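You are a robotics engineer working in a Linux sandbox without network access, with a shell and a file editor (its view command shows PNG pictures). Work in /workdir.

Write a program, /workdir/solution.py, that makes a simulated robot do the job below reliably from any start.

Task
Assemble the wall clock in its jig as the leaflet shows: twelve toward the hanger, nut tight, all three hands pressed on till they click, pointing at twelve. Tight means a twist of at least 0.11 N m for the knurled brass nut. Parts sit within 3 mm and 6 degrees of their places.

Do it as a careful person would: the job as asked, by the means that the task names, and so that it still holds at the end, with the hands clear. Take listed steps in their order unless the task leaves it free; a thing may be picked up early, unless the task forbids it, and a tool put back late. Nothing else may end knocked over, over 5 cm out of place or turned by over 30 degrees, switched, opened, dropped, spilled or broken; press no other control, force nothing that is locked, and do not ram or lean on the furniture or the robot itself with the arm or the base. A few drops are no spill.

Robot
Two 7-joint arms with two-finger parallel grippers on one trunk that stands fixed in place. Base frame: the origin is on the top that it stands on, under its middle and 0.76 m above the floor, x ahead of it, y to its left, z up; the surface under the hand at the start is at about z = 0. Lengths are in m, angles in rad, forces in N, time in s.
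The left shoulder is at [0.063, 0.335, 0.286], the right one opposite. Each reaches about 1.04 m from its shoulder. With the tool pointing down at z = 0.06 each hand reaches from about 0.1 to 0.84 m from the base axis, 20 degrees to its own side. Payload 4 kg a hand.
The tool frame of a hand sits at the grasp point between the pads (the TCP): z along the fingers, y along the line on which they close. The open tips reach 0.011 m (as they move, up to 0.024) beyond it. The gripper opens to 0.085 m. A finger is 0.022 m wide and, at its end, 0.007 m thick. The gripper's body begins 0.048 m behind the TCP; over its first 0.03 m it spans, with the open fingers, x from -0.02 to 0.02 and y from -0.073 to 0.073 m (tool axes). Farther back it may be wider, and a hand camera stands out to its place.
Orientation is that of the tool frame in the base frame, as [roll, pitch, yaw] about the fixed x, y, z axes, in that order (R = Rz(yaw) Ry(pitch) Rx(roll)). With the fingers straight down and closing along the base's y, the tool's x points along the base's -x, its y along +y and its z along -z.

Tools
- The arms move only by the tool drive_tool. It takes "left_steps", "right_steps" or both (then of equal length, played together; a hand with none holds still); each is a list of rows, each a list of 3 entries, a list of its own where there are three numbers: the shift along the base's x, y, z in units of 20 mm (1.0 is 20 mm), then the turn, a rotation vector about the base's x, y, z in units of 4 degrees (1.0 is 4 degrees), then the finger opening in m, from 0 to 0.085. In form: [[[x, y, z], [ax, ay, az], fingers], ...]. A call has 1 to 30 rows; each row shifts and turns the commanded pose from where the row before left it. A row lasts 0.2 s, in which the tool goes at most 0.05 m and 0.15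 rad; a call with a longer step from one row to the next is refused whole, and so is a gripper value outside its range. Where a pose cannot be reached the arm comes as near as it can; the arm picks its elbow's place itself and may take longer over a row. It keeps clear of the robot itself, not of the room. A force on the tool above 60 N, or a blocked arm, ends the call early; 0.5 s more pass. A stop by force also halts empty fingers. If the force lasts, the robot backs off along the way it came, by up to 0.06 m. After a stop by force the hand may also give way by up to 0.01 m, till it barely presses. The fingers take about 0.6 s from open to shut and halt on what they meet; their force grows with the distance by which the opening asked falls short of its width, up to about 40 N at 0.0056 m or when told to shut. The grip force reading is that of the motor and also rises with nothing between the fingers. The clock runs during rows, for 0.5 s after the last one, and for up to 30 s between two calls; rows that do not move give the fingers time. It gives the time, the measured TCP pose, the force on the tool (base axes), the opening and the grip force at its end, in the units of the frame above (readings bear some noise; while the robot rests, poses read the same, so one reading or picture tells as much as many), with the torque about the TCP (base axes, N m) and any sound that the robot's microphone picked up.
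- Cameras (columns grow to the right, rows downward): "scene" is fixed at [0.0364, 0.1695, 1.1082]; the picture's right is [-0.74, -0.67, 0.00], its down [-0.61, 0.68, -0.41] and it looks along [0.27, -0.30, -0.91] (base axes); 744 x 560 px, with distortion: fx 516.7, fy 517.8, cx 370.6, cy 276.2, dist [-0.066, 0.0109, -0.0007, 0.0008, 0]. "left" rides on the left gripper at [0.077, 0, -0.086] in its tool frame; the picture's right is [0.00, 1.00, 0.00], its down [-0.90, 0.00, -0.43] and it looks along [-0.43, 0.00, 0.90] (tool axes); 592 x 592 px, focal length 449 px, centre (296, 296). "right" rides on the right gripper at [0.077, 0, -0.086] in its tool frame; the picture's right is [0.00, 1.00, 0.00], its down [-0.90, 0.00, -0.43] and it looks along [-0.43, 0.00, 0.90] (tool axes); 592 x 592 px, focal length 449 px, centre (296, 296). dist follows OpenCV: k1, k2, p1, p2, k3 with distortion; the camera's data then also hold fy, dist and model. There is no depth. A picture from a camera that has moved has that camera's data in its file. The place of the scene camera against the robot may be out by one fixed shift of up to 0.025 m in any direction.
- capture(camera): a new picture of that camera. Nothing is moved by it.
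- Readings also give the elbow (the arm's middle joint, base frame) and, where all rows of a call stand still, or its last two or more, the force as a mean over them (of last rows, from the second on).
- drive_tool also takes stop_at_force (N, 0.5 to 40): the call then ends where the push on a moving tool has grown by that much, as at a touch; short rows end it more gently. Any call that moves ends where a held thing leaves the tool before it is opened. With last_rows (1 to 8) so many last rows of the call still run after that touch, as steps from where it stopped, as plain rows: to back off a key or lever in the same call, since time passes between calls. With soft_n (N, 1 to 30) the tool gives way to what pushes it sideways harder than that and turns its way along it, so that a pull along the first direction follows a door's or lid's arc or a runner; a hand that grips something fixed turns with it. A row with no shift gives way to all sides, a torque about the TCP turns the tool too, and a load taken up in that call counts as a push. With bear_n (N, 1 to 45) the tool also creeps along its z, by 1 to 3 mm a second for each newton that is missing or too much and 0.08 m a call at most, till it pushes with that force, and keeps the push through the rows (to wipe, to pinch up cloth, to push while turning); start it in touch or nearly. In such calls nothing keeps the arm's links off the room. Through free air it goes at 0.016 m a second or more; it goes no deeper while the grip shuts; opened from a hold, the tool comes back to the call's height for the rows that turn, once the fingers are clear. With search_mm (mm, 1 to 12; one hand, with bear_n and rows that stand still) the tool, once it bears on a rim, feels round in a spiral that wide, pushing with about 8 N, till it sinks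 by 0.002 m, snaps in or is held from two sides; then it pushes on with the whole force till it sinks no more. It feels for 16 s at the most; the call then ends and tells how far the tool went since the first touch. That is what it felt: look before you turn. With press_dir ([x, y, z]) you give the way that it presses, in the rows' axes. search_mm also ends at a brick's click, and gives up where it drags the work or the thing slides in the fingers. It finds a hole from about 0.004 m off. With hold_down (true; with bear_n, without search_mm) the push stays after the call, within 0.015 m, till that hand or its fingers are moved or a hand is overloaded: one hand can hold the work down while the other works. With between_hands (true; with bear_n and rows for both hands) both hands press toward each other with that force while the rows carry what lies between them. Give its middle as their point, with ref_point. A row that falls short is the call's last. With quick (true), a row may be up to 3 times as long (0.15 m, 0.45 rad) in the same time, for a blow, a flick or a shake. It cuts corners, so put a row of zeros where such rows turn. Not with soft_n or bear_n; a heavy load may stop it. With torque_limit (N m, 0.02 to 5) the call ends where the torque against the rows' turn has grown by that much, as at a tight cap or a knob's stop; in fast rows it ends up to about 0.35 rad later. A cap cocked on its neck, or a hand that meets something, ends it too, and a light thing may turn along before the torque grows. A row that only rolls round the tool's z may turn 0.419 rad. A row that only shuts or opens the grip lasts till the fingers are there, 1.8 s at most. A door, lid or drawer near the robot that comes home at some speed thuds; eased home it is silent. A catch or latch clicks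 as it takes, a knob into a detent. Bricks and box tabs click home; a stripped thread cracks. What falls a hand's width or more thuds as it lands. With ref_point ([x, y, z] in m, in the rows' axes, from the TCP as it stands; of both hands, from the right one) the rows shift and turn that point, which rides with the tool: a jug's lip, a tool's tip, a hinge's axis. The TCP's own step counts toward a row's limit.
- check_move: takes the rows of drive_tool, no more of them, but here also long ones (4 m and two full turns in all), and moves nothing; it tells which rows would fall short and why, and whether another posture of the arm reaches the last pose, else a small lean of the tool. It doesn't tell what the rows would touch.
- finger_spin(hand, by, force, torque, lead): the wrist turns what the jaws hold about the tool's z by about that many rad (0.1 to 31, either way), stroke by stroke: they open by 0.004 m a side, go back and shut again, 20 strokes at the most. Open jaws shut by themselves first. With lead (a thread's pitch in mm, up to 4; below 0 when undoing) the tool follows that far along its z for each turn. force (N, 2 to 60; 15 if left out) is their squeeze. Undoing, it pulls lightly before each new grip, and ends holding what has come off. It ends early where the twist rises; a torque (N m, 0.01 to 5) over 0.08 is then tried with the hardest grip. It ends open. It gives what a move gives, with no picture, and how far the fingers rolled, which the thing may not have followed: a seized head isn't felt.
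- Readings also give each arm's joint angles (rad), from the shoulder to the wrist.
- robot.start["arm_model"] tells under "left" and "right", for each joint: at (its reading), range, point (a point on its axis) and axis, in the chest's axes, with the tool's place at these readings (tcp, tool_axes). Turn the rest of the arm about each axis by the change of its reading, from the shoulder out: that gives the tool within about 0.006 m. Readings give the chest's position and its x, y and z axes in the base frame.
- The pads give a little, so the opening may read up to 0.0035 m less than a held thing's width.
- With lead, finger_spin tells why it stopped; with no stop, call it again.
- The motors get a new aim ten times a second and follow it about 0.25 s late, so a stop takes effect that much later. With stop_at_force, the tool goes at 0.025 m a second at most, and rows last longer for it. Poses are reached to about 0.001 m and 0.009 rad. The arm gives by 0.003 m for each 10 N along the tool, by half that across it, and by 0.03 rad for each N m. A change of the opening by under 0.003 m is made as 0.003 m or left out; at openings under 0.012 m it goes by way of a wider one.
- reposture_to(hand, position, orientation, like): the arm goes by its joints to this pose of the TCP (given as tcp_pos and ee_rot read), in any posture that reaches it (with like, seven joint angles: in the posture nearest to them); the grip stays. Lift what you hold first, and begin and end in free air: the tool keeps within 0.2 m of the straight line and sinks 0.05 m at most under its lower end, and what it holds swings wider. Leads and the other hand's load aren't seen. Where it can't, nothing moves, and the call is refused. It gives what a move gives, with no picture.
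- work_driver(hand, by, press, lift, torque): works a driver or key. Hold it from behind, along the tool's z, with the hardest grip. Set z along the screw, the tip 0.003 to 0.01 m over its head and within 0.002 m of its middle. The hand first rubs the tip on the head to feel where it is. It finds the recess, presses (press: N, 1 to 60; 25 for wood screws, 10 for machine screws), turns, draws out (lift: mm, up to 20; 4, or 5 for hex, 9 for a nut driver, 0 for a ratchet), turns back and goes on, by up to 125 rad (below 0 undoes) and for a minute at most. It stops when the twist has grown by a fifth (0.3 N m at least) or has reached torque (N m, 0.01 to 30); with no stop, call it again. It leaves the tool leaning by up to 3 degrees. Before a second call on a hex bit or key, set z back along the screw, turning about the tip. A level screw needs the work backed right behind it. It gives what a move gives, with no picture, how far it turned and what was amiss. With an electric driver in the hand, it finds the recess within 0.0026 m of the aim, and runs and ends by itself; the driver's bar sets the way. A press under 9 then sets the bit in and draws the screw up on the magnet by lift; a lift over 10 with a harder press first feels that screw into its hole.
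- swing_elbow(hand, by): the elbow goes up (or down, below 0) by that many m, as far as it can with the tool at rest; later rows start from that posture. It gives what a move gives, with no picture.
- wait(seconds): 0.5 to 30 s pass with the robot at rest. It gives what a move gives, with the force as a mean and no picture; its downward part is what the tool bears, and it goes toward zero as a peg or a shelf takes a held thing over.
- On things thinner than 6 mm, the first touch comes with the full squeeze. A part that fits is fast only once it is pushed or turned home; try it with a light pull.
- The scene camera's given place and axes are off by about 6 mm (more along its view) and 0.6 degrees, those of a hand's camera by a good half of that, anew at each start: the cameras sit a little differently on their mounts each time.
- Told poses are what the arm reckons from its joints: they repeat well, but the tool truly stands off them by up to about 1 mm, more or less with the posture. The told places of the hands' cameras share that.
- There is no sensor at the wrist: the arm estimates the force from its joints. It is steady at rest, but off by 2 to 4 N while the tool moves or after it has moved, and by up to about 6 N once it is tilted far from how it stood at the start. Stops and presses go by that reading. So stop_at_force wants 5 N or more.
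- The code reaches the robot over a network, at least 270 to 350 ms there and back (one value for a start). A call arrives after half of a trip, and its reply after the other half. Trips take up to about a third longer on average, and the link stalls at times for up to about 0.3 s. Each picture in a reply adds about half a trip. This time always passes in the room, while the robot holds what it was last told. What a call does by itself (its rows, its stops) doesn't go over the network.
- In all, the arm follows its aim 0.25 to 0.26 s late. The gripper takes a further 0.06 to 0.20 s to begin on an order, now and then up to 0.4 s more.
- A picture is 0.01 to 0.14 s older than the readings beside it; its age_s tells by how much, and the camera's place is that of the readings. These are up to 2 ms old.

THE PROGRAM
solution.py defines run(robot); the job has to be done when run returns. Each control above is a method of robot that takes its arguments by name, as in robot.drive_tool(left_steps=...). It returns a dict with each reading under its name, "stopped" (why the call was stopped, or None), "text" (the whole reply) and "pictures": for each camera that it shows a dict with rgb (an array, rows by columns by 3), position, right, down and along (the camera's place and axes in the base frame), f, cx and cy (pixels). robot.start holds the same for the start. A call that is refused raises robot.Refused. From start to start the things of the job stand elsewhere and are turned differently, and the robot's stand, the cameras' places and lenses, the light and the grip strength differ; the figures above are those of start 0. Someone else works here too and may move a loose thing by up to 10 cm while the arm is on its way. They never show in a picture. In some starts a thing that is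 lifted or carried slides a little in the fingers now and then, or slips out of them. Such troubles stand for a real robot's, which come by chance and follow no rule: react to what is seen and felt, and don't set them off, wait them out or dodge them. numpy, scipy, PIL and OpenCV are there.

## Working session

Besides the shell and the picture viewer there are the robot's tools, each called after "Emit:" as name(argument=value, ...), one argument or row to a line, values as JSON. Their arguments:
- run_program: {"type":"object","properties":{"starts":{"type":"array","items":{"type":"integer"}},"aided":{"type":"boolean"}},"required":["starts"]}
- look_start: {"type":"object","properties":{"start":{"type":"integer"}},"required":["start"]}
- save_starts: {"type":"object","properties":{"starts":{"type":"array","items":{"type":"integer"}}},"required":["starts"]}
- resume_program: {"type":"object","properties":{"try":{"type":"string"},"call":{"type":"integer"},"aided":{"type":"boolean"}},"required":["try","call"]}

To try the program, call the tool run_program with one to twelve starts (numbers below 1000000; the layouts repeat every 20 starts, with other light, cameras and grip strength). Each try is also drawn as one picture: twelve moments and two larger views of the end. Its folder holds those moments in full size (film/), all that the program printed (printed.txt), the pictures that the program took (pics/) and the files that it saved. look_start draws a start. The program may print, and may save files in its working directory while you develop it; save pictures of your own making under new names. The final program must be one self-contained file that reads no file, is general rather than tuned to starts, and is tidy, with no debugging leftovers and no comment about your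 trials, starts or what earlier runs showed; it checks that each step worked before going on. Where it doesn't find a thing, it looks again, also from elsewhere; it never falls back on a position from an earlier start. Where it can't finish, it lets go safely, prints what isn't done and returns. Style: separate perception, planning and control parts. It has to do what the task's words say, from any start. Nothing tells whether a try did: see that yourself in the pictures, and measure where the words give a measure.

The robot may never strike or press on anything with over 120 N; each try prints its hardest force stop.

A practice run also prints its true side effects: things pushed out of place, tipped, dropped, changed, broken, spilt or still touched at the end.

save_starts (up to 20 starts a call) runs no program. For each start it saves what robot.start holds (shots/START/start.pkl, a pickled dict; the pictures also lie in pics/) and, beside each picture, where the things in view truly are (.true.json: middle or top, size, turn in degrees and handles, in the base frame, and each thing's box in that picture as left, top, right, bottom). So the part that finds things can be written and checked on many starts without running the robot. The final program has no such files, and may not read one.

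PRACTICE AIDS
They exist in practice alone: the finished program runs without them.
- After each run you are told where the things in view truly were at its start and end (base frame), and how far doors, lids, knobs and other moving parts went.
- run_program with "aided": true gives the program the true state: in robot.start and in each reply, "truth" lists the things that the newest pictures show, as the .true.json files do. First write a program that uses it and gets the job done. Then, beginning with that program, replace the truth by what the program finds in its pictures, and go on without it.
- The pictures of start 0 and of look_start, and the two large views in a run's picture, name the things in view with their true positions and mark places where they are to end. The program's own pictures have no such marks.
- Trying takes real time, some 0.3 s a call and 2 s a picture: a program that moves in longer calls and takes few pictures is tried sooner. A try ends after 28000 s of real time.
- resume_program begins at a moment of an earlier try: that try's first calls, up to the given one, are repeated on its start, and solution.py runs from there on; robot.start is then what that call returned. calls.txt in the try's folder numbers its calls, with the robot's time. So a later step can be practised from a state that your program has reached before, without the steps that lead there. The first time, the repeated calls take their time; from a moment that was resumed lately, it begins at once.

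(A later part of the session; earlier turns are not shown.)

Emit:
run_program(
  starts=[700,701,702,703,704,705,706,707,708,709,710,711],
  aided=false,
)

```text
start 700: the program ran to its end; ended at 666 s after 238 calls; force stops 0; side effects: none; picture: runs/035_start700/film.png
truly, at the start (base frame, m): rubber gasket middle [0.357, -0.055, 0.054], turned -90.0 degrees; berry clock dial middle [0.305, 0.28, 0.057], turned -55.0 degrees; steel washer middle [0.357, -0.12, 0.053], turned -90.0 degrees; knurled brass nut middle [0.357, -0.182, 0.054], turned -90.0 degrees; hour hand middle [0.261, -0.055, 0.057], turned -90.0 degrees; minute hand middle [0.271, -0.119, 0.057], turned -90.0 degrees; second hand middle [0.272, -0.182, 0.058], turned -90.0 degrees; drying box plug middle [0.42, -0.498, 0.16], turned -180.0 degrees; leaflet middle [0.63, -0.165, 0.373], turned -90.0 degrees; drying box door middle [0.501, -0.126, 0.127], turned to 0.0 degrees (shut 0.0, open 110.0); drying box knob middle [0.494, -0.304, 0.08], turned to -35.0 degrees (shut -35.0, open 35.0); press screw middle [0.72, 0.27, 0.203], turned to 0.0 degrees (shut 0.0, open 1620.0); drying box cord middle [0.472, -0.44, 0.031]; press ram middle [0.72, 0.25, 0.101], slid to 0.0 (shut 0.0, open 0.036); clock movement middle [0.318, 0.08, 0.066], turned -90.0 degrees; press plate middle [0.72, 0.25, 0.069], slid to -0.0 (shut 0.0, open 0.014)
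truly, at the end (base frame, m): berry clock dial middle [0.304, 0.081, 0.067], turned -88.0 degrees; steel washer middle [0.304, 0.081, 0.066], turned -91.0 degrees; knurled brass nut middle [0.305, 0.08, 0.071], turned -115.0 degrees; hour hand middle [0.322, 0.081, 0.079], turned -87.0 degrees; minute hand middle [0.333, 0.081, 0.085], turned -90.0 degrees; second hand middle [0.333, 0.081, 0.092], turned -89.0 degrees; clock work board middle [0.305, 0.08, 0.03], turned -90.0 degrees; leaflet middle [0.63, -0.165, 0.373], turned -90.0 degrees; drying box door middle [0.501, -0.126, 0.127], turned to 0.0 degrees (shut 0.0, open 110.0)
truly, parts that move: drying box door turns from 0 (shut) to 110 (open) degrees: 0 at the start, 0 to 0 on the way, 0 at the end; drying box knob turns from -35 (shut) to 35 (open) degrees: -35 at the start, -35 to -35 on the way, -35 at the end; press screw turns from 0 (shut) to 1620 (open) degrees: 0 at the start, 0 to 0 on the way, 0 at the end; press ram slides from 0 (shut) to 36 (open) mm: 0 at the start, 0 to 0 on the way, 0 at the end; press plate slides from 0 (shut) to 14 (open) mm: -0 at the start, -0 to -0 on the way, -0 at the end
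The clock is assembled.

start 701: the program ran to its end; ended at 657 s after 241 calls; force stops 0; side effects: none; picture: runs/035_start701/film.png
truly, at the start (base frame, m): rubber gasket middle [0.357, -0.005, 0.054], turned -90.0 degrees; berry clock dial middle [0.305, 0.33, 0.057], turned -55.0 degrees; steel washer middle [0.357, -0.07, 0.053], turned -90.0 degrees; knurled brass nut middle [0.357, -0.132, 0.054], turned -90.0 degrees; hour hand middle [0.26, -0.005, 0.057], turned -90.0 degrees; minute hand middle [0.271, -0.069, 0.057], turned -90.0 degrees; second hand middle [0.271, -0.132, 0.058], turned -90.0 degrees; drying box door middle [0.501, -0.076, 0.127], turned to 0.0 degrees (shut 0.0, open 110.0); drying box knob middle [0.494, -0.254, 0.08], turned to -35.0 degrees (shut -35.0, open 35.0); leaflet middle [0.63, -0.115, 0.373], turned -90.0 degrees; drying box plug middle [0.42, -0.448, 0.16], turned 180.0 degrees; drying box cord middle [0.471, -0.39, 0.031]; clock movement middle [0.318, 0.13, 0.066], turned -90.0 degrees; press screw middle [0.72, 0.319, 0.203], turned to 0.0 degrees (shut 0.0, open 1620.0); clock work board middle [0.305, 0.13, 0.03], turned -90.0 degrees; press ram middle [0.72, 0.3, 0.101], slid to 0.0 (shut 0.0, open 0.036)
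truly, at the end (base frame, m): berry clock dial middle [0.305, 0.129, 0.067], turned -93.0 degrees; steel washer middle [0.305, 0.129, 0.066], turned -95.0 degrees; knurled brass nut middle [0.305, 0.129, 0.071], turned -105.0 degrees; hour hand middle [0.322, 0.128, 0.079], turned -93.0 degrees; minute hand middle [0.333, 0.128, 0.085], turned -92.0 degrees; second hand middle [0.333, 0.129, 0.092], turned -91.0 degrees; clock work board middle [0.305, 0.13, 0.03], turned -90.0 degrees; drying box door middle [0.501, -0.076, 0.127], turned to 0.0 degrees (shut 0.0, open 110.0); leaflet middle [0.63, -0.115, 0.373], turned -90.0 degrees
truly, parts that move: drying box door turns from 0 (shut) to 110 (open) degrees: 0 at the start, 0 to 0 on the way, 0 at the end; drying box knob turns from -35 (shut) to 35 (open) degrees: -35 at the start, -35 to -35 on the way, -35 at the end; press screw turns from 0 (shut) to 1620 (open) degrees: 0 at the start, 0 to 0 on the way, 0 at the end; press ram slides from 0 (shut) to 36 (open) mm: 0 at the start, 0 to 0 on the way, 0 at the end; press plate slides from 0 (shut) to 14 (open) mm: -0 at the start, -0 to -0 on the way, -0 at the end; kitchen scale tare button slides from 0 (shut) to 2 (open) mm: -0 at the start, -0 to -0 on the way, -0 at the end
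The clock is assembled.

start 702: the program ran to its end; ended at 649 s after 236 calls; force stops 0; side effects: none; picture: runs/035_start702/film.png
truly, at the start (base frame, m): rubber gasket middle [0.307, -0.005, 0.054], turned -90.0 degrees; berry clock dial middle [0.255, 0.33, 0.057], turned -55.0 degrees; steel washer middle [0.307, -0.07, 0.053], turned -90.0 degrees; knurled brass nut middle [0.307, -0.132, 0.054], turned -90.0 degrees; hour hand middle [0.211, -0.005, 0.057], turned -90.0 degrees; minute hand middle [0.221, -0.069, 0.057], turned -90.0 degrees; second hand middle [0.222, -0.132, 0.058], turned -90.0 degrees; leaflet middle [0.58, -0.115, 0.373], turned -90.0 degrees; drying box plug middle [0.37, -0.448, 0.16], turned -180.0 degrees; drying box knob middle [0.444, -0.254, 0.08], turned to -35.0 degrees (shut -35.0, open 35.0); drying box door middle [0.451, -0.076, 0.127], turned to 0.0 degrees (shut 0.0, open 110.0); clock movement middle [0.268, 0.13, 0.066], turned -90.0 degrees; clock work board middle [0.255, 0.13, 0.03], turned -90.0 degrees; drying box cord middle [0.422, -0.39, 0.031]; press screw middle [0.67, 0.32, 0.203], turned to 0.0 degrees (shut 0.0, open 1620.0); press ram middle [0.67, 0.3, 0.101], slid to 0.0 (shut 0.0, open 0.036)
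truly, at the end (base frame, m): berry clock dial middle [0.255, 0.13, 0.067], turned -92.0 degrees; steel washer middle [0.255, 0.129, 0.066], turned -95.0 degrees; knurled brass nut middle [0.255, 0.129, 0.071], turned -112.0 degrees; hour hand middle [0.272, 0.129, 0.079], turned -92.0 degrees; minute hand middle [0.283, 0.129, 0.085], turned -92.0 degrees; second hand middle [0.283, 0.128, 0.092], turned -92.0 degrees; clock work board middle [0.255, 0.13, 0.03], turned -90.0 degrees; drying box door middle [0.451, -0.076, 0.127], turned to 0.0 degrees (shut 0.0, open 110.0); leaflet middle [0.58, -0.115, 0.373], turned -90.0 degrees
truly, parts that move: drying box knob turns from -35 (shut) to 35 (open) degrees: -35 at the start, -35 to -35 on the way, -35 at the end; drying box door turns from 0 (shut) to 110 (open) degrees: 0 at the start, 0 to 0 on the way, 0 at the end; press screw turns from 0 (shut) to 1620 (open) degrees: 0 at the start, 0 to 0 on the way, 0 at the end; press ram slides from 0 (shut) to 36 (open) mm: 0 at the start, 0 to 0 on the way, 0 at the end; press plate slides from 0 (shut) to 14 (open) mm: -0 at the start, -0 to -0 on the way, -0 at the end
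The clock is assembled.

start 703: the program ran to its end; ended at 688 s after 252 calls; force stops 0; side effects: none; picture: runs/035_start703/film.png
truly, at the start (base frame, m): rubber gasket middle [0.307, -0.055, 0.054], turned -90.0 degrees; berry clock dial middle [0.255, 0.28, 0.057], turned -55.0 degrees; steel washer middle [0.307, -0.12, 0.053], turned -90.0 degrees; knurled brass nut middle [0.307, -0.182, 0.054], turned -90.0 degrees; hour hand middle [0.211, -0.055, 0.057], turned -90.0 degrees; minute hand middle [0.221, -0.119, 0.057], turned -90.0 degrees; second hand middle [0.222, -0.182, 0.058], turned -90.0 degrees; drying box plug middle [0.37, -0.498, 0.16], turned -180.0 degrees; leaflet middle [0.58, -0.165, 0.373], turned -90.0 degrees; drying box knob middle [0.444, -0.304, 0.08], turned to -35.0 degrees (shut -35.0, open 35.0); drying box door middle [0.451, -0.126, 0.127], turned to 0.0 degrees (shut 0.0, open 110.0); drying box cord middle [0.422, -0.44, 0.031]; press screw middle [0.67, 0.27, 0.203], turned to 0.0 degrees (shut 0.0, open 1620.0); clock movement middle [0.268, 0.08, 0.066], turned -90.0 degrees; press ram middle [0.67, 0.25, 0.101], slid to 0.0 (shut 0.0, open 0.036); clock work board middle [0.255, 0.08, 0.03], turned -90.0 degrees
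truly, at the end (base frame, m): berry clock dial middle [0.256, 0.081, 0.067], turned -89.0 degrees; steel washer middle [0.256, 0.081, 0.066], turned -94.0 degrees; knurled brass nut middle [0.255, 0.08, 0.071], turned -105.0 degrees; hour hand middle [0.273, 0.081, 0.079], turned -89.0 degrees; minute hand middle [0.283, 0.08, 0.085], turned -90.0 degrees; second hand middle [0.284, 0.08, 0.092], turned -90.0 degrees; clock work board middle [0.255, 0.08, 0.03], turned -90.0 degrees; leaflet middle [0.58, -0.165, 0.373], turned -90.0 degrees; drying box door middle [0.451, -0.126, 0.127], turned to 0.0 degrees (shut 0.0, open 110.0)
truly, parts that move: drying box knob turns from -35 (shut) to 35 (open) degrees: -35 at the start, -35 to -35 on the way, -35 at the end; drying box door turns from 0 (shut) to 110 (open) degrees: 0 at the start, 0 to 0 on the way, 0 at the end; press screw turns from 0 (shut) to 1620 (open) degrees: 0 at the start, 0 to 0 on the way, 0 at the end; press ram slides from 0 (shut) to 36 (open) mm: 0 at the start, 0 to 0 on the way, 0 at the end; press plate slides from 0 (shut) to 14 (open) mm: -0 at the start, -0 to -0 on the way, -0 at the end
The clock is assembled.

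start 704: the program ran to its end; ended at 701 s after 260 calls; force stops 0; side effects: none; picture: runs/035_start704/film.png
truly, at the start (base frame, m): rubber gasket middle [0.307, -0.005, 0.054], turned -90.0 degrees; berry clock dial middle [0.255, 0.33, 0.057], turned -55.0 degrees; steel washer middle [0.307, -0.07, 0.053], turned -90.0 degrees; knurled brass nut middle [0.307, -0.132, 0.054], turned -90.0 degrees; hour hand middle [0.21, -0.005, 0.057], turned -90.0 degrees; minute hand middle [0.221, -0.069, 0.057], turned -90.0 degrees; second hand middle [0.221, -0.132, 0.058], turned -90.0 degrees; leaflet middle [0.58, -0.115, 0.373], turned -90.0 degrees; drying box knob middle [0.444, -0.254, 0.08], turned to -35.0 degrees (shut -35.0, open 35.0); drying box door middle [0.451, -0.076, 0.127], turned to 0.0 degrees (shut 0.0, open 110.0); drying box plug middle [0.37, -0.448, 0.16], turned 180.0 degrees; press screw middle [0.67, 0.319, 0.203], turned to 0.0 degrees (shut 0.0, open 1620.0); clock movement middle [0.268, 0.13, 0.066], turned -90.0 degrees; drying box cord middle [0.421, -0.39, 0.031]; clock work board middle [0.255, 0.13, 0.03], turned -90.0 degrees; press ram middle [0.67, 0.3, 0.101], slid to 0.0 (shut 0.0, open 0.036)
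truly, at the end (base frame, m): berry clock dial middle [0.255, 0.13, 0.067], turned -90.0 degrees; steel washer middle [0.256, 0.13, 0.066], turned -92.0 degrees; knurled brass nut middle [0.255, 0.13, 0.071], turned -117.0 degrees; hour hand middle [0.272, 0.13, 0.079], turned -91.0 degrees; minute hand middle [0.283, 0.13, 0.085], turned -90.0 degrees; second hand middle [0.283, 0.131, 0.092], turned -90.0 degrees; clock work board middle [0.255, 0.13, 0.03], turned -90.0 degrees; drying box door middle [0.451, -0.076, 0.127], turned to 0.0 degrees (shut 0.0, open 110.0); leaflet middle [0.58, -0.115, 0.373], turned -90.0 degrees
truly, parts that move: drying box knob turns from -35 (shut) to 35 (open) degrees: -35 at the start, -35 to -35 on the way, -35 at the end; drying box door turns from 0 (shut) to 110 (open) degrees: 0 at the start, 0 to 0 on the way, 0 at the end; press screw turns from 0 (shut) to 1620 (open) degrees: 0 at the start, 0 to 0 on the way, 0 at the end; press ram slides from 0 (shut) to 36 (open) mm: 0 at the start, 0 to 0 on the way, 0 at the end; press plate slides from 0 (shut) to 14 (open) mm: -0 at the start, -0 to -0 on the way, -0 at the end; kitchen scale tare button slides from 0 (shut) to 2 (open) mm: -0 at the start, -0 to -0 on the way, -0 at the end
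The clock is assembled.

start 705: the program ran to its end; ended at 976 s after 356 calls; force stops 0; side effects: none; picture: runs/035_start705/film.png
truly, at the start (base frame, m): rubber gasket middle [0.357, -0.005, 0.054], turned -90.0 degrees; berry clock dial middle [0.305, 0.33, 0.057], turned -55.0 degrees; steel washer middle [0.357, -0.07, 0.053], turned -90.0 degrees; knurled brass nut middle [0.357, -0.132, 0.054], turned -90.0 degrees; hour hand middle [0.26, -0.005, 0.057], turned -90.0 degrees; minute hand middle [0.271, -0.069, 0.057], turned -90.0 degrees; second hand middle [0.271, -0.132, 0.058], turned -90.0 degrees; leaflet middle [0.63, -0.115, 0.373], turned -90.0 degrees; drying box door middle [0.501, -0.076, 0.127], turned to 0.0 degrees (shut 0.0, open 110.0); drying box knob middle [0.494, -0.254, 0.08], turned to -35.0 degrees (shut -35.0, open 35.0); clock movement middle [0.318, 0.13, 0.066], turned -90.0 degrees; drying box plug middle [0.42, -0.448, 0.16], turned 180.0 degrees; clock work board middle [0.305, 0.13, 0.03], turned -90.0 degrees; press screw middle [0.72, 0.319, 0.203], turned to 0.0 degrees (shut 0.0, open 1620.0); drying box cord middle [0.471, -0.39, 0.031]; press ram middle [0.72, 0.3, 0.101], slid to 0.0 (shut 0.0, open 0.036)
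truly, at the end (base frame, m): berry clock dial middle [0.304, 0.131, 0.067], turned -90.0 degrees; steel washer middle [0.305, 0.13, 0.066], turned -94.0 degrees; knurled brass nut middle [0.305, 0.13, 0.071], turned -103.0 degrees; hour hand middle [0.322, 0.13, 0.079], turned -90.0 degrees; minute hand middle [0.333, 0.13, 0.083], turned -91.0 degrees; second hand middle [0.333, 0.129, 0.092], turned -92.0 degrees; clock work board middle [0.305, 0.13, 0.03], turned -90.0 degrees; drying box door middle [0.501, -0.076, 0.127], turned to 0.0 degrees (shut 0.0, open 110.0); leaflet middle [0.63, -0.115, 0.373], turned -90.0 degrees
truly, parts that move: drying box door turns from 0 (shut) to 110 (open) degrees: 0 at the start, 0 to 0 on the way, 0 at the end; drying box knob turns from -35 (shut) to 35 (open) degrees: -35 at the start, -35 to -35 on the way, -35 at the end; press screw turns from 0 (shut) to 1620 (open) degrees: 0 at the start, 0 to 0 on the way, 0 at the end; press ram slides from 0 (shut) to 36 (open) mm: 0 at the start, 0 to 0 on the way, 0 at the end; press plate slides from 0 (shut) to 14 (open) mm: -0 at the start, -0 to -0 on the way, -0 at the end
The clock is assembled.

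start 706: the program ran to its end; ended at 645 s after 242 calls; force stops 0; side effects: none; picture: runs/035_start706/film.png
truly, at the start (base frame, m): rubber gasket middle [0.307, -0.005, 0.054], turned -90.0 degrees; berry clock dial middle [0.255, 0.33, 0.057], turned -55.0 degrees; steel washer middle [0.307, -0.07, 0.053], turned -90.0 degrees; knurled brass nut middle [0.307, -0.132, 0.054], turned -90.0 degrees; hour hand middle [0.21, -0.005, 0.057], turned -90.0 degrees; minute hand middle [0.221, -0.069, 0.057], turned -90.0 degrees; second hand middle [0.221, -0.132, 0.058], turned -90.0 degrees; leaflet middle [0.58, -0.115, 0.373], turned -90.0 degrees; drying box knob middle [0.444, -0.254, 0.08], turned to -35.0 degrees (shut -35.0, open 35.0); drying box door middle [0.451, -0.076, 0.127], turned to 0.0 degrees (shut 0.0, open 110.0); drying box plug middle [0.37, -0.448, 0.16], turned 180.0 degrees; drying box cord middle [0.421, -0.39, 0.031]; press screw middle [0.67, 0.319, 0.203], turned to 0.0 degrees (shut 0.0, open 1620.0); clock movement middle [0.268, 0.13, 0.066], turned -90.0 degrees; clock work board middle [0.255, 0.13, 0.03], turned -90.0 degrees; press ram middle [0.67, 0.3, 0.101], slid to 0.0 (shut 0.0, open 0.036)
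truly, at the end (base frame, m): berry clock dial middle [0.255, 0.13, 0.067], turned -89.0 degrees; steel washer middle [0.255, 0.13, 0.066], turned -92.0 degrees; knurled brass nut middle [0.256, 0.13, 0.071], turned -116.0 degrees; hour hand middle [0.273, 0.131, 0.079], turned -90.0 degrees; minute hand middle [0.284, 0.131, 0.085], turned -89.0 degrees; second hand middle [0.284, 0.131, 0.092], turned -89.0 degrees; clock work board middle [0.255, 0.13, 0.03], turned -90.0 degrees; drying box door middle [0.451, -0.076, 0.127], turned to 0.0 degrees (shut 0.0, open 110.0); leaflet middle [0.58, -0.115, 0.373], turned -90.0 degrees
truly, parts that move: drying box knob turns from -35 (shut) to 35 (open) degrees: -35 at the start, -35 to -35 on the way, -35 at the end; drying box door turns from 0 (shut) to 110 (open) degrees: 0 at the start, 0 to 0 on the way, 0 at the end; press screw turns from 0 (shut) to 1620 (open) degrees: 0 at the start, 0 to 0 on the way, 0 at the end; press ram slides from 0 (shut) to 36 (open) mm: 0 at the start, 0 to 0 on the way, 0 at the end; press plate slides from 0 (shut) to 14 (open) mm: -0 at the start, -0 to -0 on the way, -0 at the end
The clock is assembled.

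start 707: the program ran to its end; ended at 722 s after 262 calls; force stops 0; side effects: none; picture: runs/035_start707/film.png
truly, at the start (base frame, m): rubber gasket middle [0.307, -0.005, 0.054], turned -90.0 degrees; berry clock dial middle [0.255, 0.33, 0.057], turned -55.0 degrees; steel washer middle [0.307, -0.07, 0.053], turned -90.0 degrees; knurled brass nut middle [0.307, -0.132, 0.054], turned -90.0 degrees; hour hand middle [0.21, -0.005, 0.057], turned -90.0 degrees; minute hand middle [0.221, -0.069, 0.057], turned -90.0 degrees; second hand middle [0.221, -0.132, 0.058], turned -90.0 degrees; leaflet middle [0.58, -0.115, 0.373], turned -90.0 degrees; drying box door middle [0.451, -0.076, 0.127], turned to 0.0 degrees (shut 0.0, open 110.0); drying box knob middle [0.444, -0.254, 0.08], turned to -35.0 degrees (shut -35.0, open 35.0); drying box plug middle [0.37, -0.448, 0.16], turned 180.0 degrees; press screw middle [0.67, 0.319, 0.203], turned to 0.0 degrees (shut 0.0, open 1620.0); clock movement middle [0.268, 0.13, 0.066], turned -90.0 degrees; press ram middle [0.67, 0.3, 0.101], slid to 0.0 (shut 0.0, open 0.036); clock work board middle [0.255, 0.13, 0.03], turned -90.0 degrees; drying box cord middle [0.421, -0.39, 0.031]
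truly, at the end (base frame, m): berry clock dial middle [0.255, 0.13, 0.067], turned -90.0 degrees; steel washer middle [0.256, 0.13, 0.066], turned -92.0 degrees; knurled brass nut middle [0.255, 0.13, 0.071], turned -116.0 degrees; hour hand middle [0.273, 0.13, 0.079], turned -88.0 degrees; minute hand middle [0.283, 0.131, 0.085], turned -89.0 degrees; second hand middle [0.284, 0.13, 0.092], turned -89.0 degrees; clock work board middle [0.255, 0.13, 0.03], turned -90.0 degrees; drying box door middle [0.451, -0.076, 0.127], turned to 0.0 degrees (shut 0.0, open 110.0); leaflet middle [0.58, -0.115, 0.373], turned -90.0 degrees
truly, parts that move: drying box door turns from 0 (shut) to 110 (open) degrees: 0 at the start, 0 to 0 on the way, 0 at the end; drying box knob turns from -35 (shut) to 35 (open) degrees: -35 at the start, -35 to -35 on the way, -35 at the end; press screw turns from 0 (shut) to 1620 (open) degrees: 0 at the start, 0 to 0 on the way, 0 at the end; press ram slides from 0 (shut) to 36 (open) mm: 0 at the start, 0 to 0 on the way, 0 at the end; press plate slides from 0 (shut) to 14 (open) mm: -0 at the start, -0 to -0 on the way, -0 at the end; kitchen scale tare button slides from 0 (shut) to 2 (open) mm: -0 at the start, -0 to -0 on the way, -0 at the end
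The clock is assembled.

start 708: the program ran to its end; ended at 677 s after 239 calls; force stops 0; side effects: none; picture: runs/035_start708/film.png
truly, at the start (base frame, m): rubber gasket middle [0.307, -0.005, 0.054], turned -90.0 degrees; berry clock dial middle [0.255, 0.33, 0.057], turned -55.0 degrees; steel washer middle [0.307, -0.07, 0.053], turned -90.0 degrees; knurled brass nut middle [0.307, -0.132, 0.054], turned -90.0 degrees; hour hand middle [0.21, -0.005, 0.057], turned -90.0 degrees; minute hand middle [0.221, -0.069, 0.057], turned -90.0 degrees; second hand middle [0.221, -0.132, 0.058], turned -90.0 degrees; leaflet middle [0.58, -0.115, 0.373], turned -90.0 degrees; drying box door middle [0.451, -0.076, 0.127], turned to 0.0 degrees (shut 0.0, open 110.0); drying box knob middle [0.444, -0.254, 0.08], turned to -35.0 degrees (shut -35.0, open 35.0); drying box plug middle [0.37, -0.448, 0.16], turned 180.0 degrees; clock movement middle [0.268, 0.13, 0.066], turned -90.0 degrees; drying box cord middle [0.421, -0.39, 0.031]; clock work board middle [0.255, 0.13, 0.03], turned -90.0 degrees; press screw middle [0.67, 0.319, 0.203], turned to 0.0 degrees (shut 0.0, open 1620.0)
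truly, at the end (base frame, m): berry clock dial middle [0.255, 0.13, 0.067], turned -88.0 degrees; steel washer middle [0.255, 0.131, 0.066], turned -90.0 degrees; knurled brass nut middle [0.255, 0.13, 0.071], turned -107.0 degrees; hour hand middle [0.272, 0.131, 0.079], turned -90.0 degrees; minute hand middle [0.283, 0.131, 0.085], turned -89.0 degrees; second hand middle [0.283, 0.131, 0.092], turned -89.0 degrees; clock work board middle [0.255, 0.13, 0.03], turned -90.0 degrees; drying box door middle [0.451, -0.076, 0.127], turned to 0.0 degrees (shut 0.0, open 110.0); leaflet middle [0.58, -0.115, 0.373], turned -90.0 degrees
truly, parts that move: drying box door turns from 0 (shut) to 110 (open) degrees: 0 at the start, 0 to 0 on the way, 0 at the end; drying box knob turns from -35 (shut) to 35 (open) degrees: -35 at the start, -35 to -35 on the way, -35 at the end; press screw turns from 0 (shut) to 1620 (open) degrees: 0 at the start, 0 to 0 on the way, 0 at the end; press ram slides from 0 (shut) to 36 (open) mm: 0 at the start, 0 to 0 on the way, 0 at the end; press plate slides from 0 (shut) to 14 (open) mm: -0 at the start, -0 to -0 on the way, -0 at the end
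The clock is assembled.

start 709: the program ran to its end; ended at 680 s after 240 calls; force stops 0; side effects: none; picture: runs/035_start709/film.png
truly, at the start (base frame, m): rubber gasket middle [0.307, -0.005, 0.054], turned -90.0 degrees; berry clock dial middle [0.255, 0.33, 0.057], turned -55.0 degrees; steel washer middle [0.307, -0.07, 0.053], turned -90.0 degrees; knurled brass nut middle [0.307, -0.132, 0.054], turned -90.0 degrees; hour hand middle [0.21, -0.005, 0.057], turned -90.0 degrees; minute hand middle [0.221, -0.069, 0.057], turned -90.0 degrees; second hand middle [0.221, -0.132, 0.058], turned -90.0 degrees; leaflet middle [0.58, -0.115, 0.373], turned -90.0 degrees; drying box door middle [0.451, -0.076, 0.127], turned to 0.0 degrees (shut 0.0, open 110.0); drying box knob middle [0.444, -0.254, 0.08], turned to -35.0 degrees (shut -35.0, open 35.0); drying box plug middle [0.37, -0.448, 0.16], turned 180.0 degrees; clock movement middle [0.268, 0.13, 0.066], turned -90.0 degrees; clock work board middle [0.255, 0.13, 0.03], turned -90.0 degrees; drying box cord middle [0.421, -0.39, 0.031]; press screw middle [0.67, 0.319, 0.203], turned to 0.0 degrees (shut 0.0, open 1620.0)
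truly, at the end (base frame, m): berry clock dial middle [0.256, 0.131, 0.067], turned -87.0 degrees; steel washer middle [0.255, 0.131, 0.066], turned -90.0 degrees; knurled brass nut middle [0.255, 0.13, 0.071], turned -107.0 degrees; hour hand middle [0.273, 0.131, 0.079], turned -89.0 degrees; minute hand middle [0.283, 0.131, 0.085], turned -88.0 degrees; second hand middle [0.284, 0.131, 0.092], turned -89.0 degrees; clock work board middle [0.255, 0.13, 0.03], turned -90.0 degrees; leaflet middle [0.58, -0.115, 0.373], turned -90.0 degrees; drying box door middle [0.451, -0.076, 0.127], turned to 0.0 degrees (shut 0.0, open 110.0)
truly, parts that move: drying box door turns from 0 (shut) to 110 (open) degrees: 0 at the start, 0 to 0 on the way, 0 at the end; drying box knob turns from -35 (shut) to 35 (open) degrees: -35 at the start, -35 to -35 on the way, -35 at the end; press screw turns from 0 (shut) to 1620 (open) degrees: 0 at the start, 0 to 0 on the way, 0 at the end; press plate slides from 0 (shut) to 14 (open) mm: -0 at the start, -0 to -0 on the way, -0 at the end
The clock is assembled.

start 710: the program ran to its end; ended at 1701 s after 797 calls; force stops 6, the hardest at 68 N; side effects: ck works was pushed out of place; picture: runs/035_start710/film.png
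truly, at the start (base frame, m): rubber gasket middle [0.357, -0.055, 0.054], turned -90.0 degrees; berry clock dial middle [0.305, 0.28, 0.057], turned -55.0 degrees; steel washer middle [0.357, -0.12, 0.053], turned -90.0 degrees; knurled brass nut middle [0.357, -0.182, 0.054], turned -90.0 degrees; hour hand middle [0.261, -0.055, 0.057], turned -90.0 degrees; minute hand middle [0.271, -0.119, 0.057], turned -90.0 degrees; second hand middle [0.272, -0.182, 0.058], turned -90.0 degrees; drying box plug middle [0.42, -0.498, 0.16], turned -180.0 degrees; leaflet middle [0.63, -0.165, 0.373], turned -90.0 degrees; drying box knob middle [0.494, -0.304, 0.08], turned to -35.0 degrees (shut -35.0, open 35.0); drying box door middle [0.501, -0.126, 0.127], turned to 0.0 degrees (shut 0.0, open 110.0); drying box cord middle [0.472, -0.44, 0.031]; clock movement middle [0.318, 0.08, 0.066], turned -90.0 degrees; press screw middle [0.72, 0.27, 0.203], turned to 0.0 degrees (shut 0.0, open 1620.0); clock work board middle [0.305, 0.08, 0.03], turned -90.0 degrees; press ram middle [0.72, 0.25, 0.101], slid to 0.0 (shut 0.0, open 0.036)
truly, at the end (base frame, m): berry clock dial middle [0.305, 0.128, 0.074], turned 79.0 degrees; steel washer middle [0.305, 0.128, 0.073], turned 64.0 degrees; knurled brass nut middle [0.304, 0.13, 0.077], turned 51.0 degrees; hour hand middle [0.26, -0.065, 0.057], turned -89.0 degrees; minute hand middle [0.271, -0.129, 0.057], turned -89.0 degrees; second hand middle [0.271, -0.192, 0.058], turned -89.0 degrees; clock movement middle [0.291, 0.129, 0.073], turned 87.0 degrees; leaflet middle [0.63, -0.165, 0.373], turned -90.0 degrees; clock work board middle [0.304, 0.069, 0.03], turned -90.0 degrees; drying box door middle [0.501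, -0.126, 0.127], turned to 0.0 degrees (shut 0.0, open 110.0)
truly, parts that move: drying box knob turns from -35 (shut) to 35 (open) degrees: -35 at the start, -35 to -35 on the way, -35 at the end; drying box door turns from 0 (shut) to 110 (open) degrees: 0 at the start, 0 to 0 on the way, 0 at the end; press screw turns from 0 (shut) to 1620 (open) degrees: 0 at the start, 0 to 0 on the way, 0 at the end; press ram slides from 0 (shut) to 36 (open) mm: 0 at the start, 0 to 0 on the way, 0 at the end; press plate slides from 0 (shut) to 14 (open) mm: -0 at the start, -0 to -0 on the way, -0 at the end; kitchen scale tare button slides from 0 (shut) to 2 (open) mm: -0 at the start, -0 to -0 on the way, -0 at the end
Traceback (most recent call last):
  File "solution.py", line 1929, in run
    try: _run(_Spy(robot))
         ~~~~^^^^^^^^^^^^^
  File "solution.py", line 1867, in run
    assembler.assemble()
    ~~~~~~~~~~~~~~~~~~^^
  File "solution.py", line 1565, in assemble
    self.fit_part(part)
    ~~~~~~~~~~~~~^^^^^^
  File "solution.py", line 1577, in fit_part
    self.eyes.find(part)
    ~~~~~~~~~~~~~~^^^^^^
  File "solution.py", line 1500, in find
    found, self.views = self.search(part)
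                        ~~~~~~~~~~~^^^^^^
  File "solution.py", line 1470, in search
    for candidate in self.candidates(part, self.scene.last_seen[part], BORNE_OUT):
                     ~~~~~~~~~~~~~~~^^^^^^^^^^^^^^^^^^^^^^^^^^^^^^^^^^^^^^^^^^^^^
  File "solution.py", line 1461, in candidates
    view = self.look_at((*spot[:2], BOARD_TOP + 10), 330 if part is DIAL else 260, bearing)
  File "solution.py", line 1310, in look_at
    self.travel(drawn_within_reach(shift(z=max(rise, 0)) @ goal), FULL_OPENING)
    ~~~~~~~~~~~^^^^^^^^^^^^^^^^^^^^^^^^^^^^^^^^^^^^^^^^^^^^^^^^^^^^^^^^^^^^^^^^
  File "solution.py", line 1304, in travel
    self.arm.follow(route, 36)
    ~~~~~~~~~~~~~~~^^^^^^^^^^^
  File "solution.py", line 1151, in follow
    stopped = self.drive(steps)
  File "solution.py", line 1131, in drive
    self.reply = self.robot.drive_tool(**{self.side + "_steps": rows}, **options)
                 ~~~~~~~~~~~~~~~~~~~~~^^^^^^^^^^^^^^^^^^^^^^^^^^^^^^^^^^^^^^^^^^^
  File "solution.py", line 1892, in f
    if _CTX['clock']>_LIMIT[0] or time.process_time()>_LIMIT[1]: raise RuntimeError('out of time')
                                                                 ^^^^^^^^^^^^^^^^^^^^^^^^^^^^^^^^^
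RuntimeError: out of time

start 711: the program ran to its end; ended at 713 s after 260 calls; force stops 0; side effects: none; picture: runs/035_start711/film.png
truly, at the start (base frame, m): rubber gasket middle [0.357, -0.005, 0.054], turned -90.0 degrees; berry clock dial middle [0.305, 0.33, 0.057], turned -55.0 degrees; steel washer middle [0.357, -0.07, 0.053], turned -90.0 degrees; knurled brass nut middle [0.357, -0.132, 0.054], turned -90.0 degrees; hour hand middle [0.26, -0.005, 0.057], turned -90.0 degrees; minute hand middle [0.271, -0.069, 0.057], turned -90.0 degrees; second hand middle [0.271, -0.132, 0.058], turned -90.0 degrees; leaflet middle [0.63, -0.115, 0.373], turned -90.0 degrees; drying box knob middle [0.494, -0.254, 0.08], turned to -35.0 degrees (shut -35.0, open 35.0); drying box door middle [0.501, -0.076, 0.127], turned to 0.0 degrees (shut 0.0, open 110.0); drying box plug middle [0.42, -0.448, 0.16], turned 180.0 degrees; clock movement middle [0.318, 0.13, 0.066], turned -90.0 degrees; clock work board middle [0.305, 0.13, 0.03], turned -90.0 degrees; drying box cord middle [0.471, -0.39, 0.031]; press screw middle [0.72, 0.319, 0.203], turned to 0.0 degrees (shut 0.0, open 1620.0); press ram middle [0.72, 0.3, 0.101], slid to 0.0 (shut 0.0, open 0.036)
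truly, at the end (base frame, m): berry clock dial middle [0.305, 0.131, 0.067], turned -90.0 degrees; steel washer middle [0.306, 0.13, 0.066], turned -94.0 degrees; knurled brass nut middle [0.305, 0.13, 0.071], turned -107.0 degrees; hour hand middle [0.323, 0.13, 0.079], turned -91.0 degrees; minute hand middle [0.333, 0.131, 0.085], turned -90.0 degrees; second hand middle [0.334, 0.13, 0.092], turned -91.0 degrees; clock work board middle [0.305, 0.13, 0.03], turned -90.0 degrees; drying box door middle [0.501, -0.076, 0.127], turned to 0.0 degrees (shut 0.0, open 110.0); leaflet middle [0.63, -0.115, 0.373], turned -90.0 degrees
truly, parts that move: drying box knob turns from -35 (shut) to 35 (open) degrees: -35 at the start, -35 to -35 on the way, -35 at the end; drying box door turns from 0 (shut) to 110 (open) degrees: 0 at the start, 0 to 0 on the way, 0 at the end; press screw turns from 0 (shut) to 1620 (open) degrees: 0 at the start, 0 to 0 on the way, 0 at the end; press ram slides from 0 (shut) to 36 (open) mm: 0 at the start, 0 to 0 on the way, 0 at the end; press plate slides from 0 (shut) to 14 (open) mm: -0 at the start, -0 to -0 on the way, -0 at the end
The clock is assembled.
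```

```bash
cd /workdir; ls; cat dev/p.sh; dev/p.sh 035_start710 | grep -v "home \|heard: snap\|feel 24" | cut -c1-220 | head -300
```

```text
__pycache__
dev
pics
runs
shots
solution.py
src
start0
view
#!/bin/bash
grep -v "head pan, tilt: \[[-0-9., ]*\]'\] \[\|feel 5 short 1[12]\.\|feel 5 short [12]\.\|\] shaft " $(ls /workdir/runs/$1/dbg.txt /workdir/runs/$1/printed.txt 2>/dev/null | head -1) | sed -e 's/the force on the tool changed by as much as was asked; the commanded pose now lies on the row.s line, as far along as the tool got/F/; s/; the commanded pose is now the measured one//; s/left hand out of reach, approached as far as the arm can//; s/the twist at the wrist rose to the torque asked for/TWIST/; s/.head pan[^]]*\]., //; s/(1 is at the shoulder)//; s/stopped in row [0-9]* (left hand)://; s/np.False_//;s/array//g; s/  */ /g' | sed -n "${2:-1},${3:-60}p" | cut -c1-${4:-190}
[42 c25 p8] calib 0.110
[59 c34 p12] survey mov [306.3 79.3 40. ] t[0. 0.] h-0.1 board h-0.01 datum -0.26 mount [ 1.8 3. -3.7] off [ 1.5 -0.4 -0. ] cast [4.2 8.7]
[77 c45 p16] held gasket [-1.1 0. -0.3] [ 0.2 -1.9 0.1] 
[96 c54 p18] confirm gasket 2 [305.7 79.8 56.6] t[-1. 0.] h0.2 0.39 
[112 c64 p21] held dial [-0.7 -1.1 0.5] [0.1 0.1 1. ] 
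[135 c73 p24] dial skew 2.4 
[135 c73 p24] confirm dial 2 [304.9 78.8 59.8] t[-0. 0.] h2.3 0.67 
[149 c82 p27] held washer [-0.3 -0.4 0. ] [ 2. -0.1 -0.3] 
[161 c86 p28] feel 5 short 3.0 F [-1.5, -0.3, -1.4]
[174 c93 p30] confirm washer 2 [305.9 78.4 66.2] t[-2. 3.] h0.1 0.45 
[179 c95 p31] confirm nut 1 [ 358. -182.6 49.3] t[ 0. -0.] h-0.0 0.42 
[189 c102 p33] held nut [-1.5 -0.5 -0.3] [ 0. -0.8 -0. ] 
[202 c106 p34] feel 5 short 3.3 F [0.1, 0.4, 0.7]
[215 c113 p36] confirm nut 2 [305.4 79.3 72.9] t[1. 0.] h0.0 0.48 
[278 c120 p36] !! drive_tool None [': row 6 (row 6: joint 6, 7 at its end ; short by 0.001 m and 0.052 rad)'] [0.3042, 0.0808, 0.0941] 0.0308 
[346 c121 p36] !! finger_spin TWIST ['fingers rolled: 10.769', 'strokes: 6'] [0.304, 0.0799, 0.0911] 0.0308 [ 0.1 0.7 -1.1 2.1 0.9 0.9 0.8]
[356 c124 p36] !! finger_spin None ['fingers rolled: 0.593', 'strokes: 1'] [0.3042, 0.0797, 0.0929] 0.0308 [ 0.2 0.6 -0.9 2.1 0.7 0.7 0.5]
[412 c129 p36] !! drive_tool None [': row 6 (row 6: joint 6, 7 at its end ; short by 0.001 m and 0.052 rad)'] [0.3035, 0.0801, 0.0946] 0.0328 
[437 c130 p36] !! finger_spin TWIST ['fingers rolled: 1.257', 'strokes: 3'] [0.3049, 0.08, 0.0924] 0.0296 [-0. 1.4 -1.8 2.1 1.3 1.6 1.8]
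[455 c133 p36] !! finger_spin TWIST ['fingers rolled: 0.035', 'strokes: 2'] [0.3044, 0.0804, 0.0945] 0.0308 [-0. 1. -1.5 2.1 1.1 1.2 -0.4]
[469 c136 p36] !! finger_spin TWIST ['fingers rolled: 0.035', 'strokes: 2'] [0.3045, 0.08, 0.0933] 0.0299 [-0. 1. -1.4 2.1 1.1 1.2 -0.4]
[489 c143 p38] dial skew -8.7 
[489 c143 p38] confirm nut 2 [306. 78.9 66.5] t[1. 2.] h1.9 0.39 
[512 c148 p38] !! finger_spin TWIST ['fingers rolled: -0.209', 'strokes: 2'] [0.3049, 0.0792, 0.0933] 0.0308 [ 0.8 0.4 0. 2.1 -0. 0.6 0.3]
[530 c155 p40] dial skew -10.5 
[530 c155 p40] confirm dial 2 [306. 79.8 59.7] t[-0. 0.] h-10.6 0.69 
[534 c158 p41] confirm dial 3 [306. 79.7 59.7] t[-0. 0.] h-10.5 0.65 
[543 c162 p41] >> nut: the arm fell short; trying again
[547 c164 p41] feel 5 short 106.2 F [-2.9, -1.0, -3.7]
[558 c170 p43] confirm nut 2 [306.5 79.8 68.6] t[-1. 1.] h2.0 0.18 
[583 c181 p48] inspect nut [306.2 78.6 78.1] t[ 6. 10.] h-0.3 0.40 
[583 c181 p48] grasp nut (([306.6, 79.2, 103.8]), ([60., 0., -0.]), 'cost 0.6 open 34 spare 3.0', ([0., 0., 4.]), )
[591 c183 p49] confirm nut 4 [306.2 78.6 78. ] t[6. 9.] h-0.1 0.40 
[598 c188 p50] held nut [-0.2 -0.3 -0.2] [-1.5 -1. 0.7] 
[654 c223 p59] feel 5 short 13.0 F [-0.6, 0.9, -3.3]
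[682 c243 p64] feel 5 short 13.2 F [-0.7, 1.1, -4.0]
[683 c245 p65] set down [294.7 169.4 42.4] t[18. -1.] h-60.9 [ 0. 0. -0.]
[689 c246 p65] >> nut: the arm fell short; trying again
[690 c247 p65] !! drive_tool the force on the tool passed its limit at 60 N (the readings are from after the stop) ['stops so far: 1, the hardest at 60 N'] [0.2989, 0.1687, 0.0907] 0.0196 
[691 c248 p65] !! drive_tool F ['stops so far: 1, the hardest at 60 N'] [0.2988, 0.1687, 0.0907] 0.0196 
[691 c248 p65] feel 5 short 90.5 F [-1.2, 0.3, -2.0]
[692 c249 p65] !! drive_tool None ['stops so far: 1, the hardest at 60 N'] [0.2987, 0.1688, 0.0907] 0.0257 
[694 c250 p65] !! drive_tool None ['stops so far: 1, the hardest at 60 N'] [0.2987, 0.1687, 0.1128] 0.0257 
[695 c251 p65] !! drive_tool None ['stops so far: 1, the hardest at 60 N'] [0.2987, 0.1688, 0.2303] 0.0257 
[699 c252 p65] !! reposture_to None ['stops so far: 1, the hardest at 60 N'] [0.2498, 0.0803, 0.3195] 0.0257 
[701 c253 p65] !! drive_tool None ['stops so far: 1, the hardest at 60 N'] [0.3108, 0.1648, 0.2211] 0.0852 
[710 c255 p66] !! drive_tool None ['stops so far: 1, the hardest at 60 N'] [0.2997, 0.1738, 0.1438] 0.0852 
[714 c257 p67] !! drive_tool None ['stops so far: 1, the hardest at 60 N'] [0.3056, 0.1709, 0.1441] 0.0852 
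[718 c259 p68] !! drive_tool None ['stops so far: 1, the hardest at 60 N'] [0.3531, 0.1658, 0.144] 0.0852 
[718 c260 p69] inspect nut [299.7 169.2 66.3] t[ 6. -2.] h0.1 0.28 
[724 c261 p69] !! drive_tool None ['stops so far: 1, the hardest at 60 N'] [0.2989, 0.1691, 0.1146] 0.0343 
[724 c262 p70] confirm nut 4 [299.7 169.8 66. ] t[ 7. -6.] h-0.3 0.37 
[726 c263 p70] !! drive_tool None ['stops so far: 1, the hardest at 60 N'] [0.2988, 0.1699, 0.1065] 0.0343 
[728 c264 p70] !! drive_tool None ['stops so far: 1, the hardest at 60 N'] [0.2997, 0.1695, 0.0917] 0.0343 
[730 c265 p70] !! drive_tool None ['stops so far: 1, the hardest at 60 N'] [0.2997, 0.1696, 0.0918] 0.0201 
[731 c266 p70] !! drive_tool None ['stops so far: 1, the hardest at 60 N'] [0.2989, 0.17, 0.0944] 0.0201 
[735 c268 p71] !! drive_tool the held thing left the tool ['stops so far: 1, the hardest at 60 N'] [0.3005, 0.1349, 0.1181] 0.0136 
```

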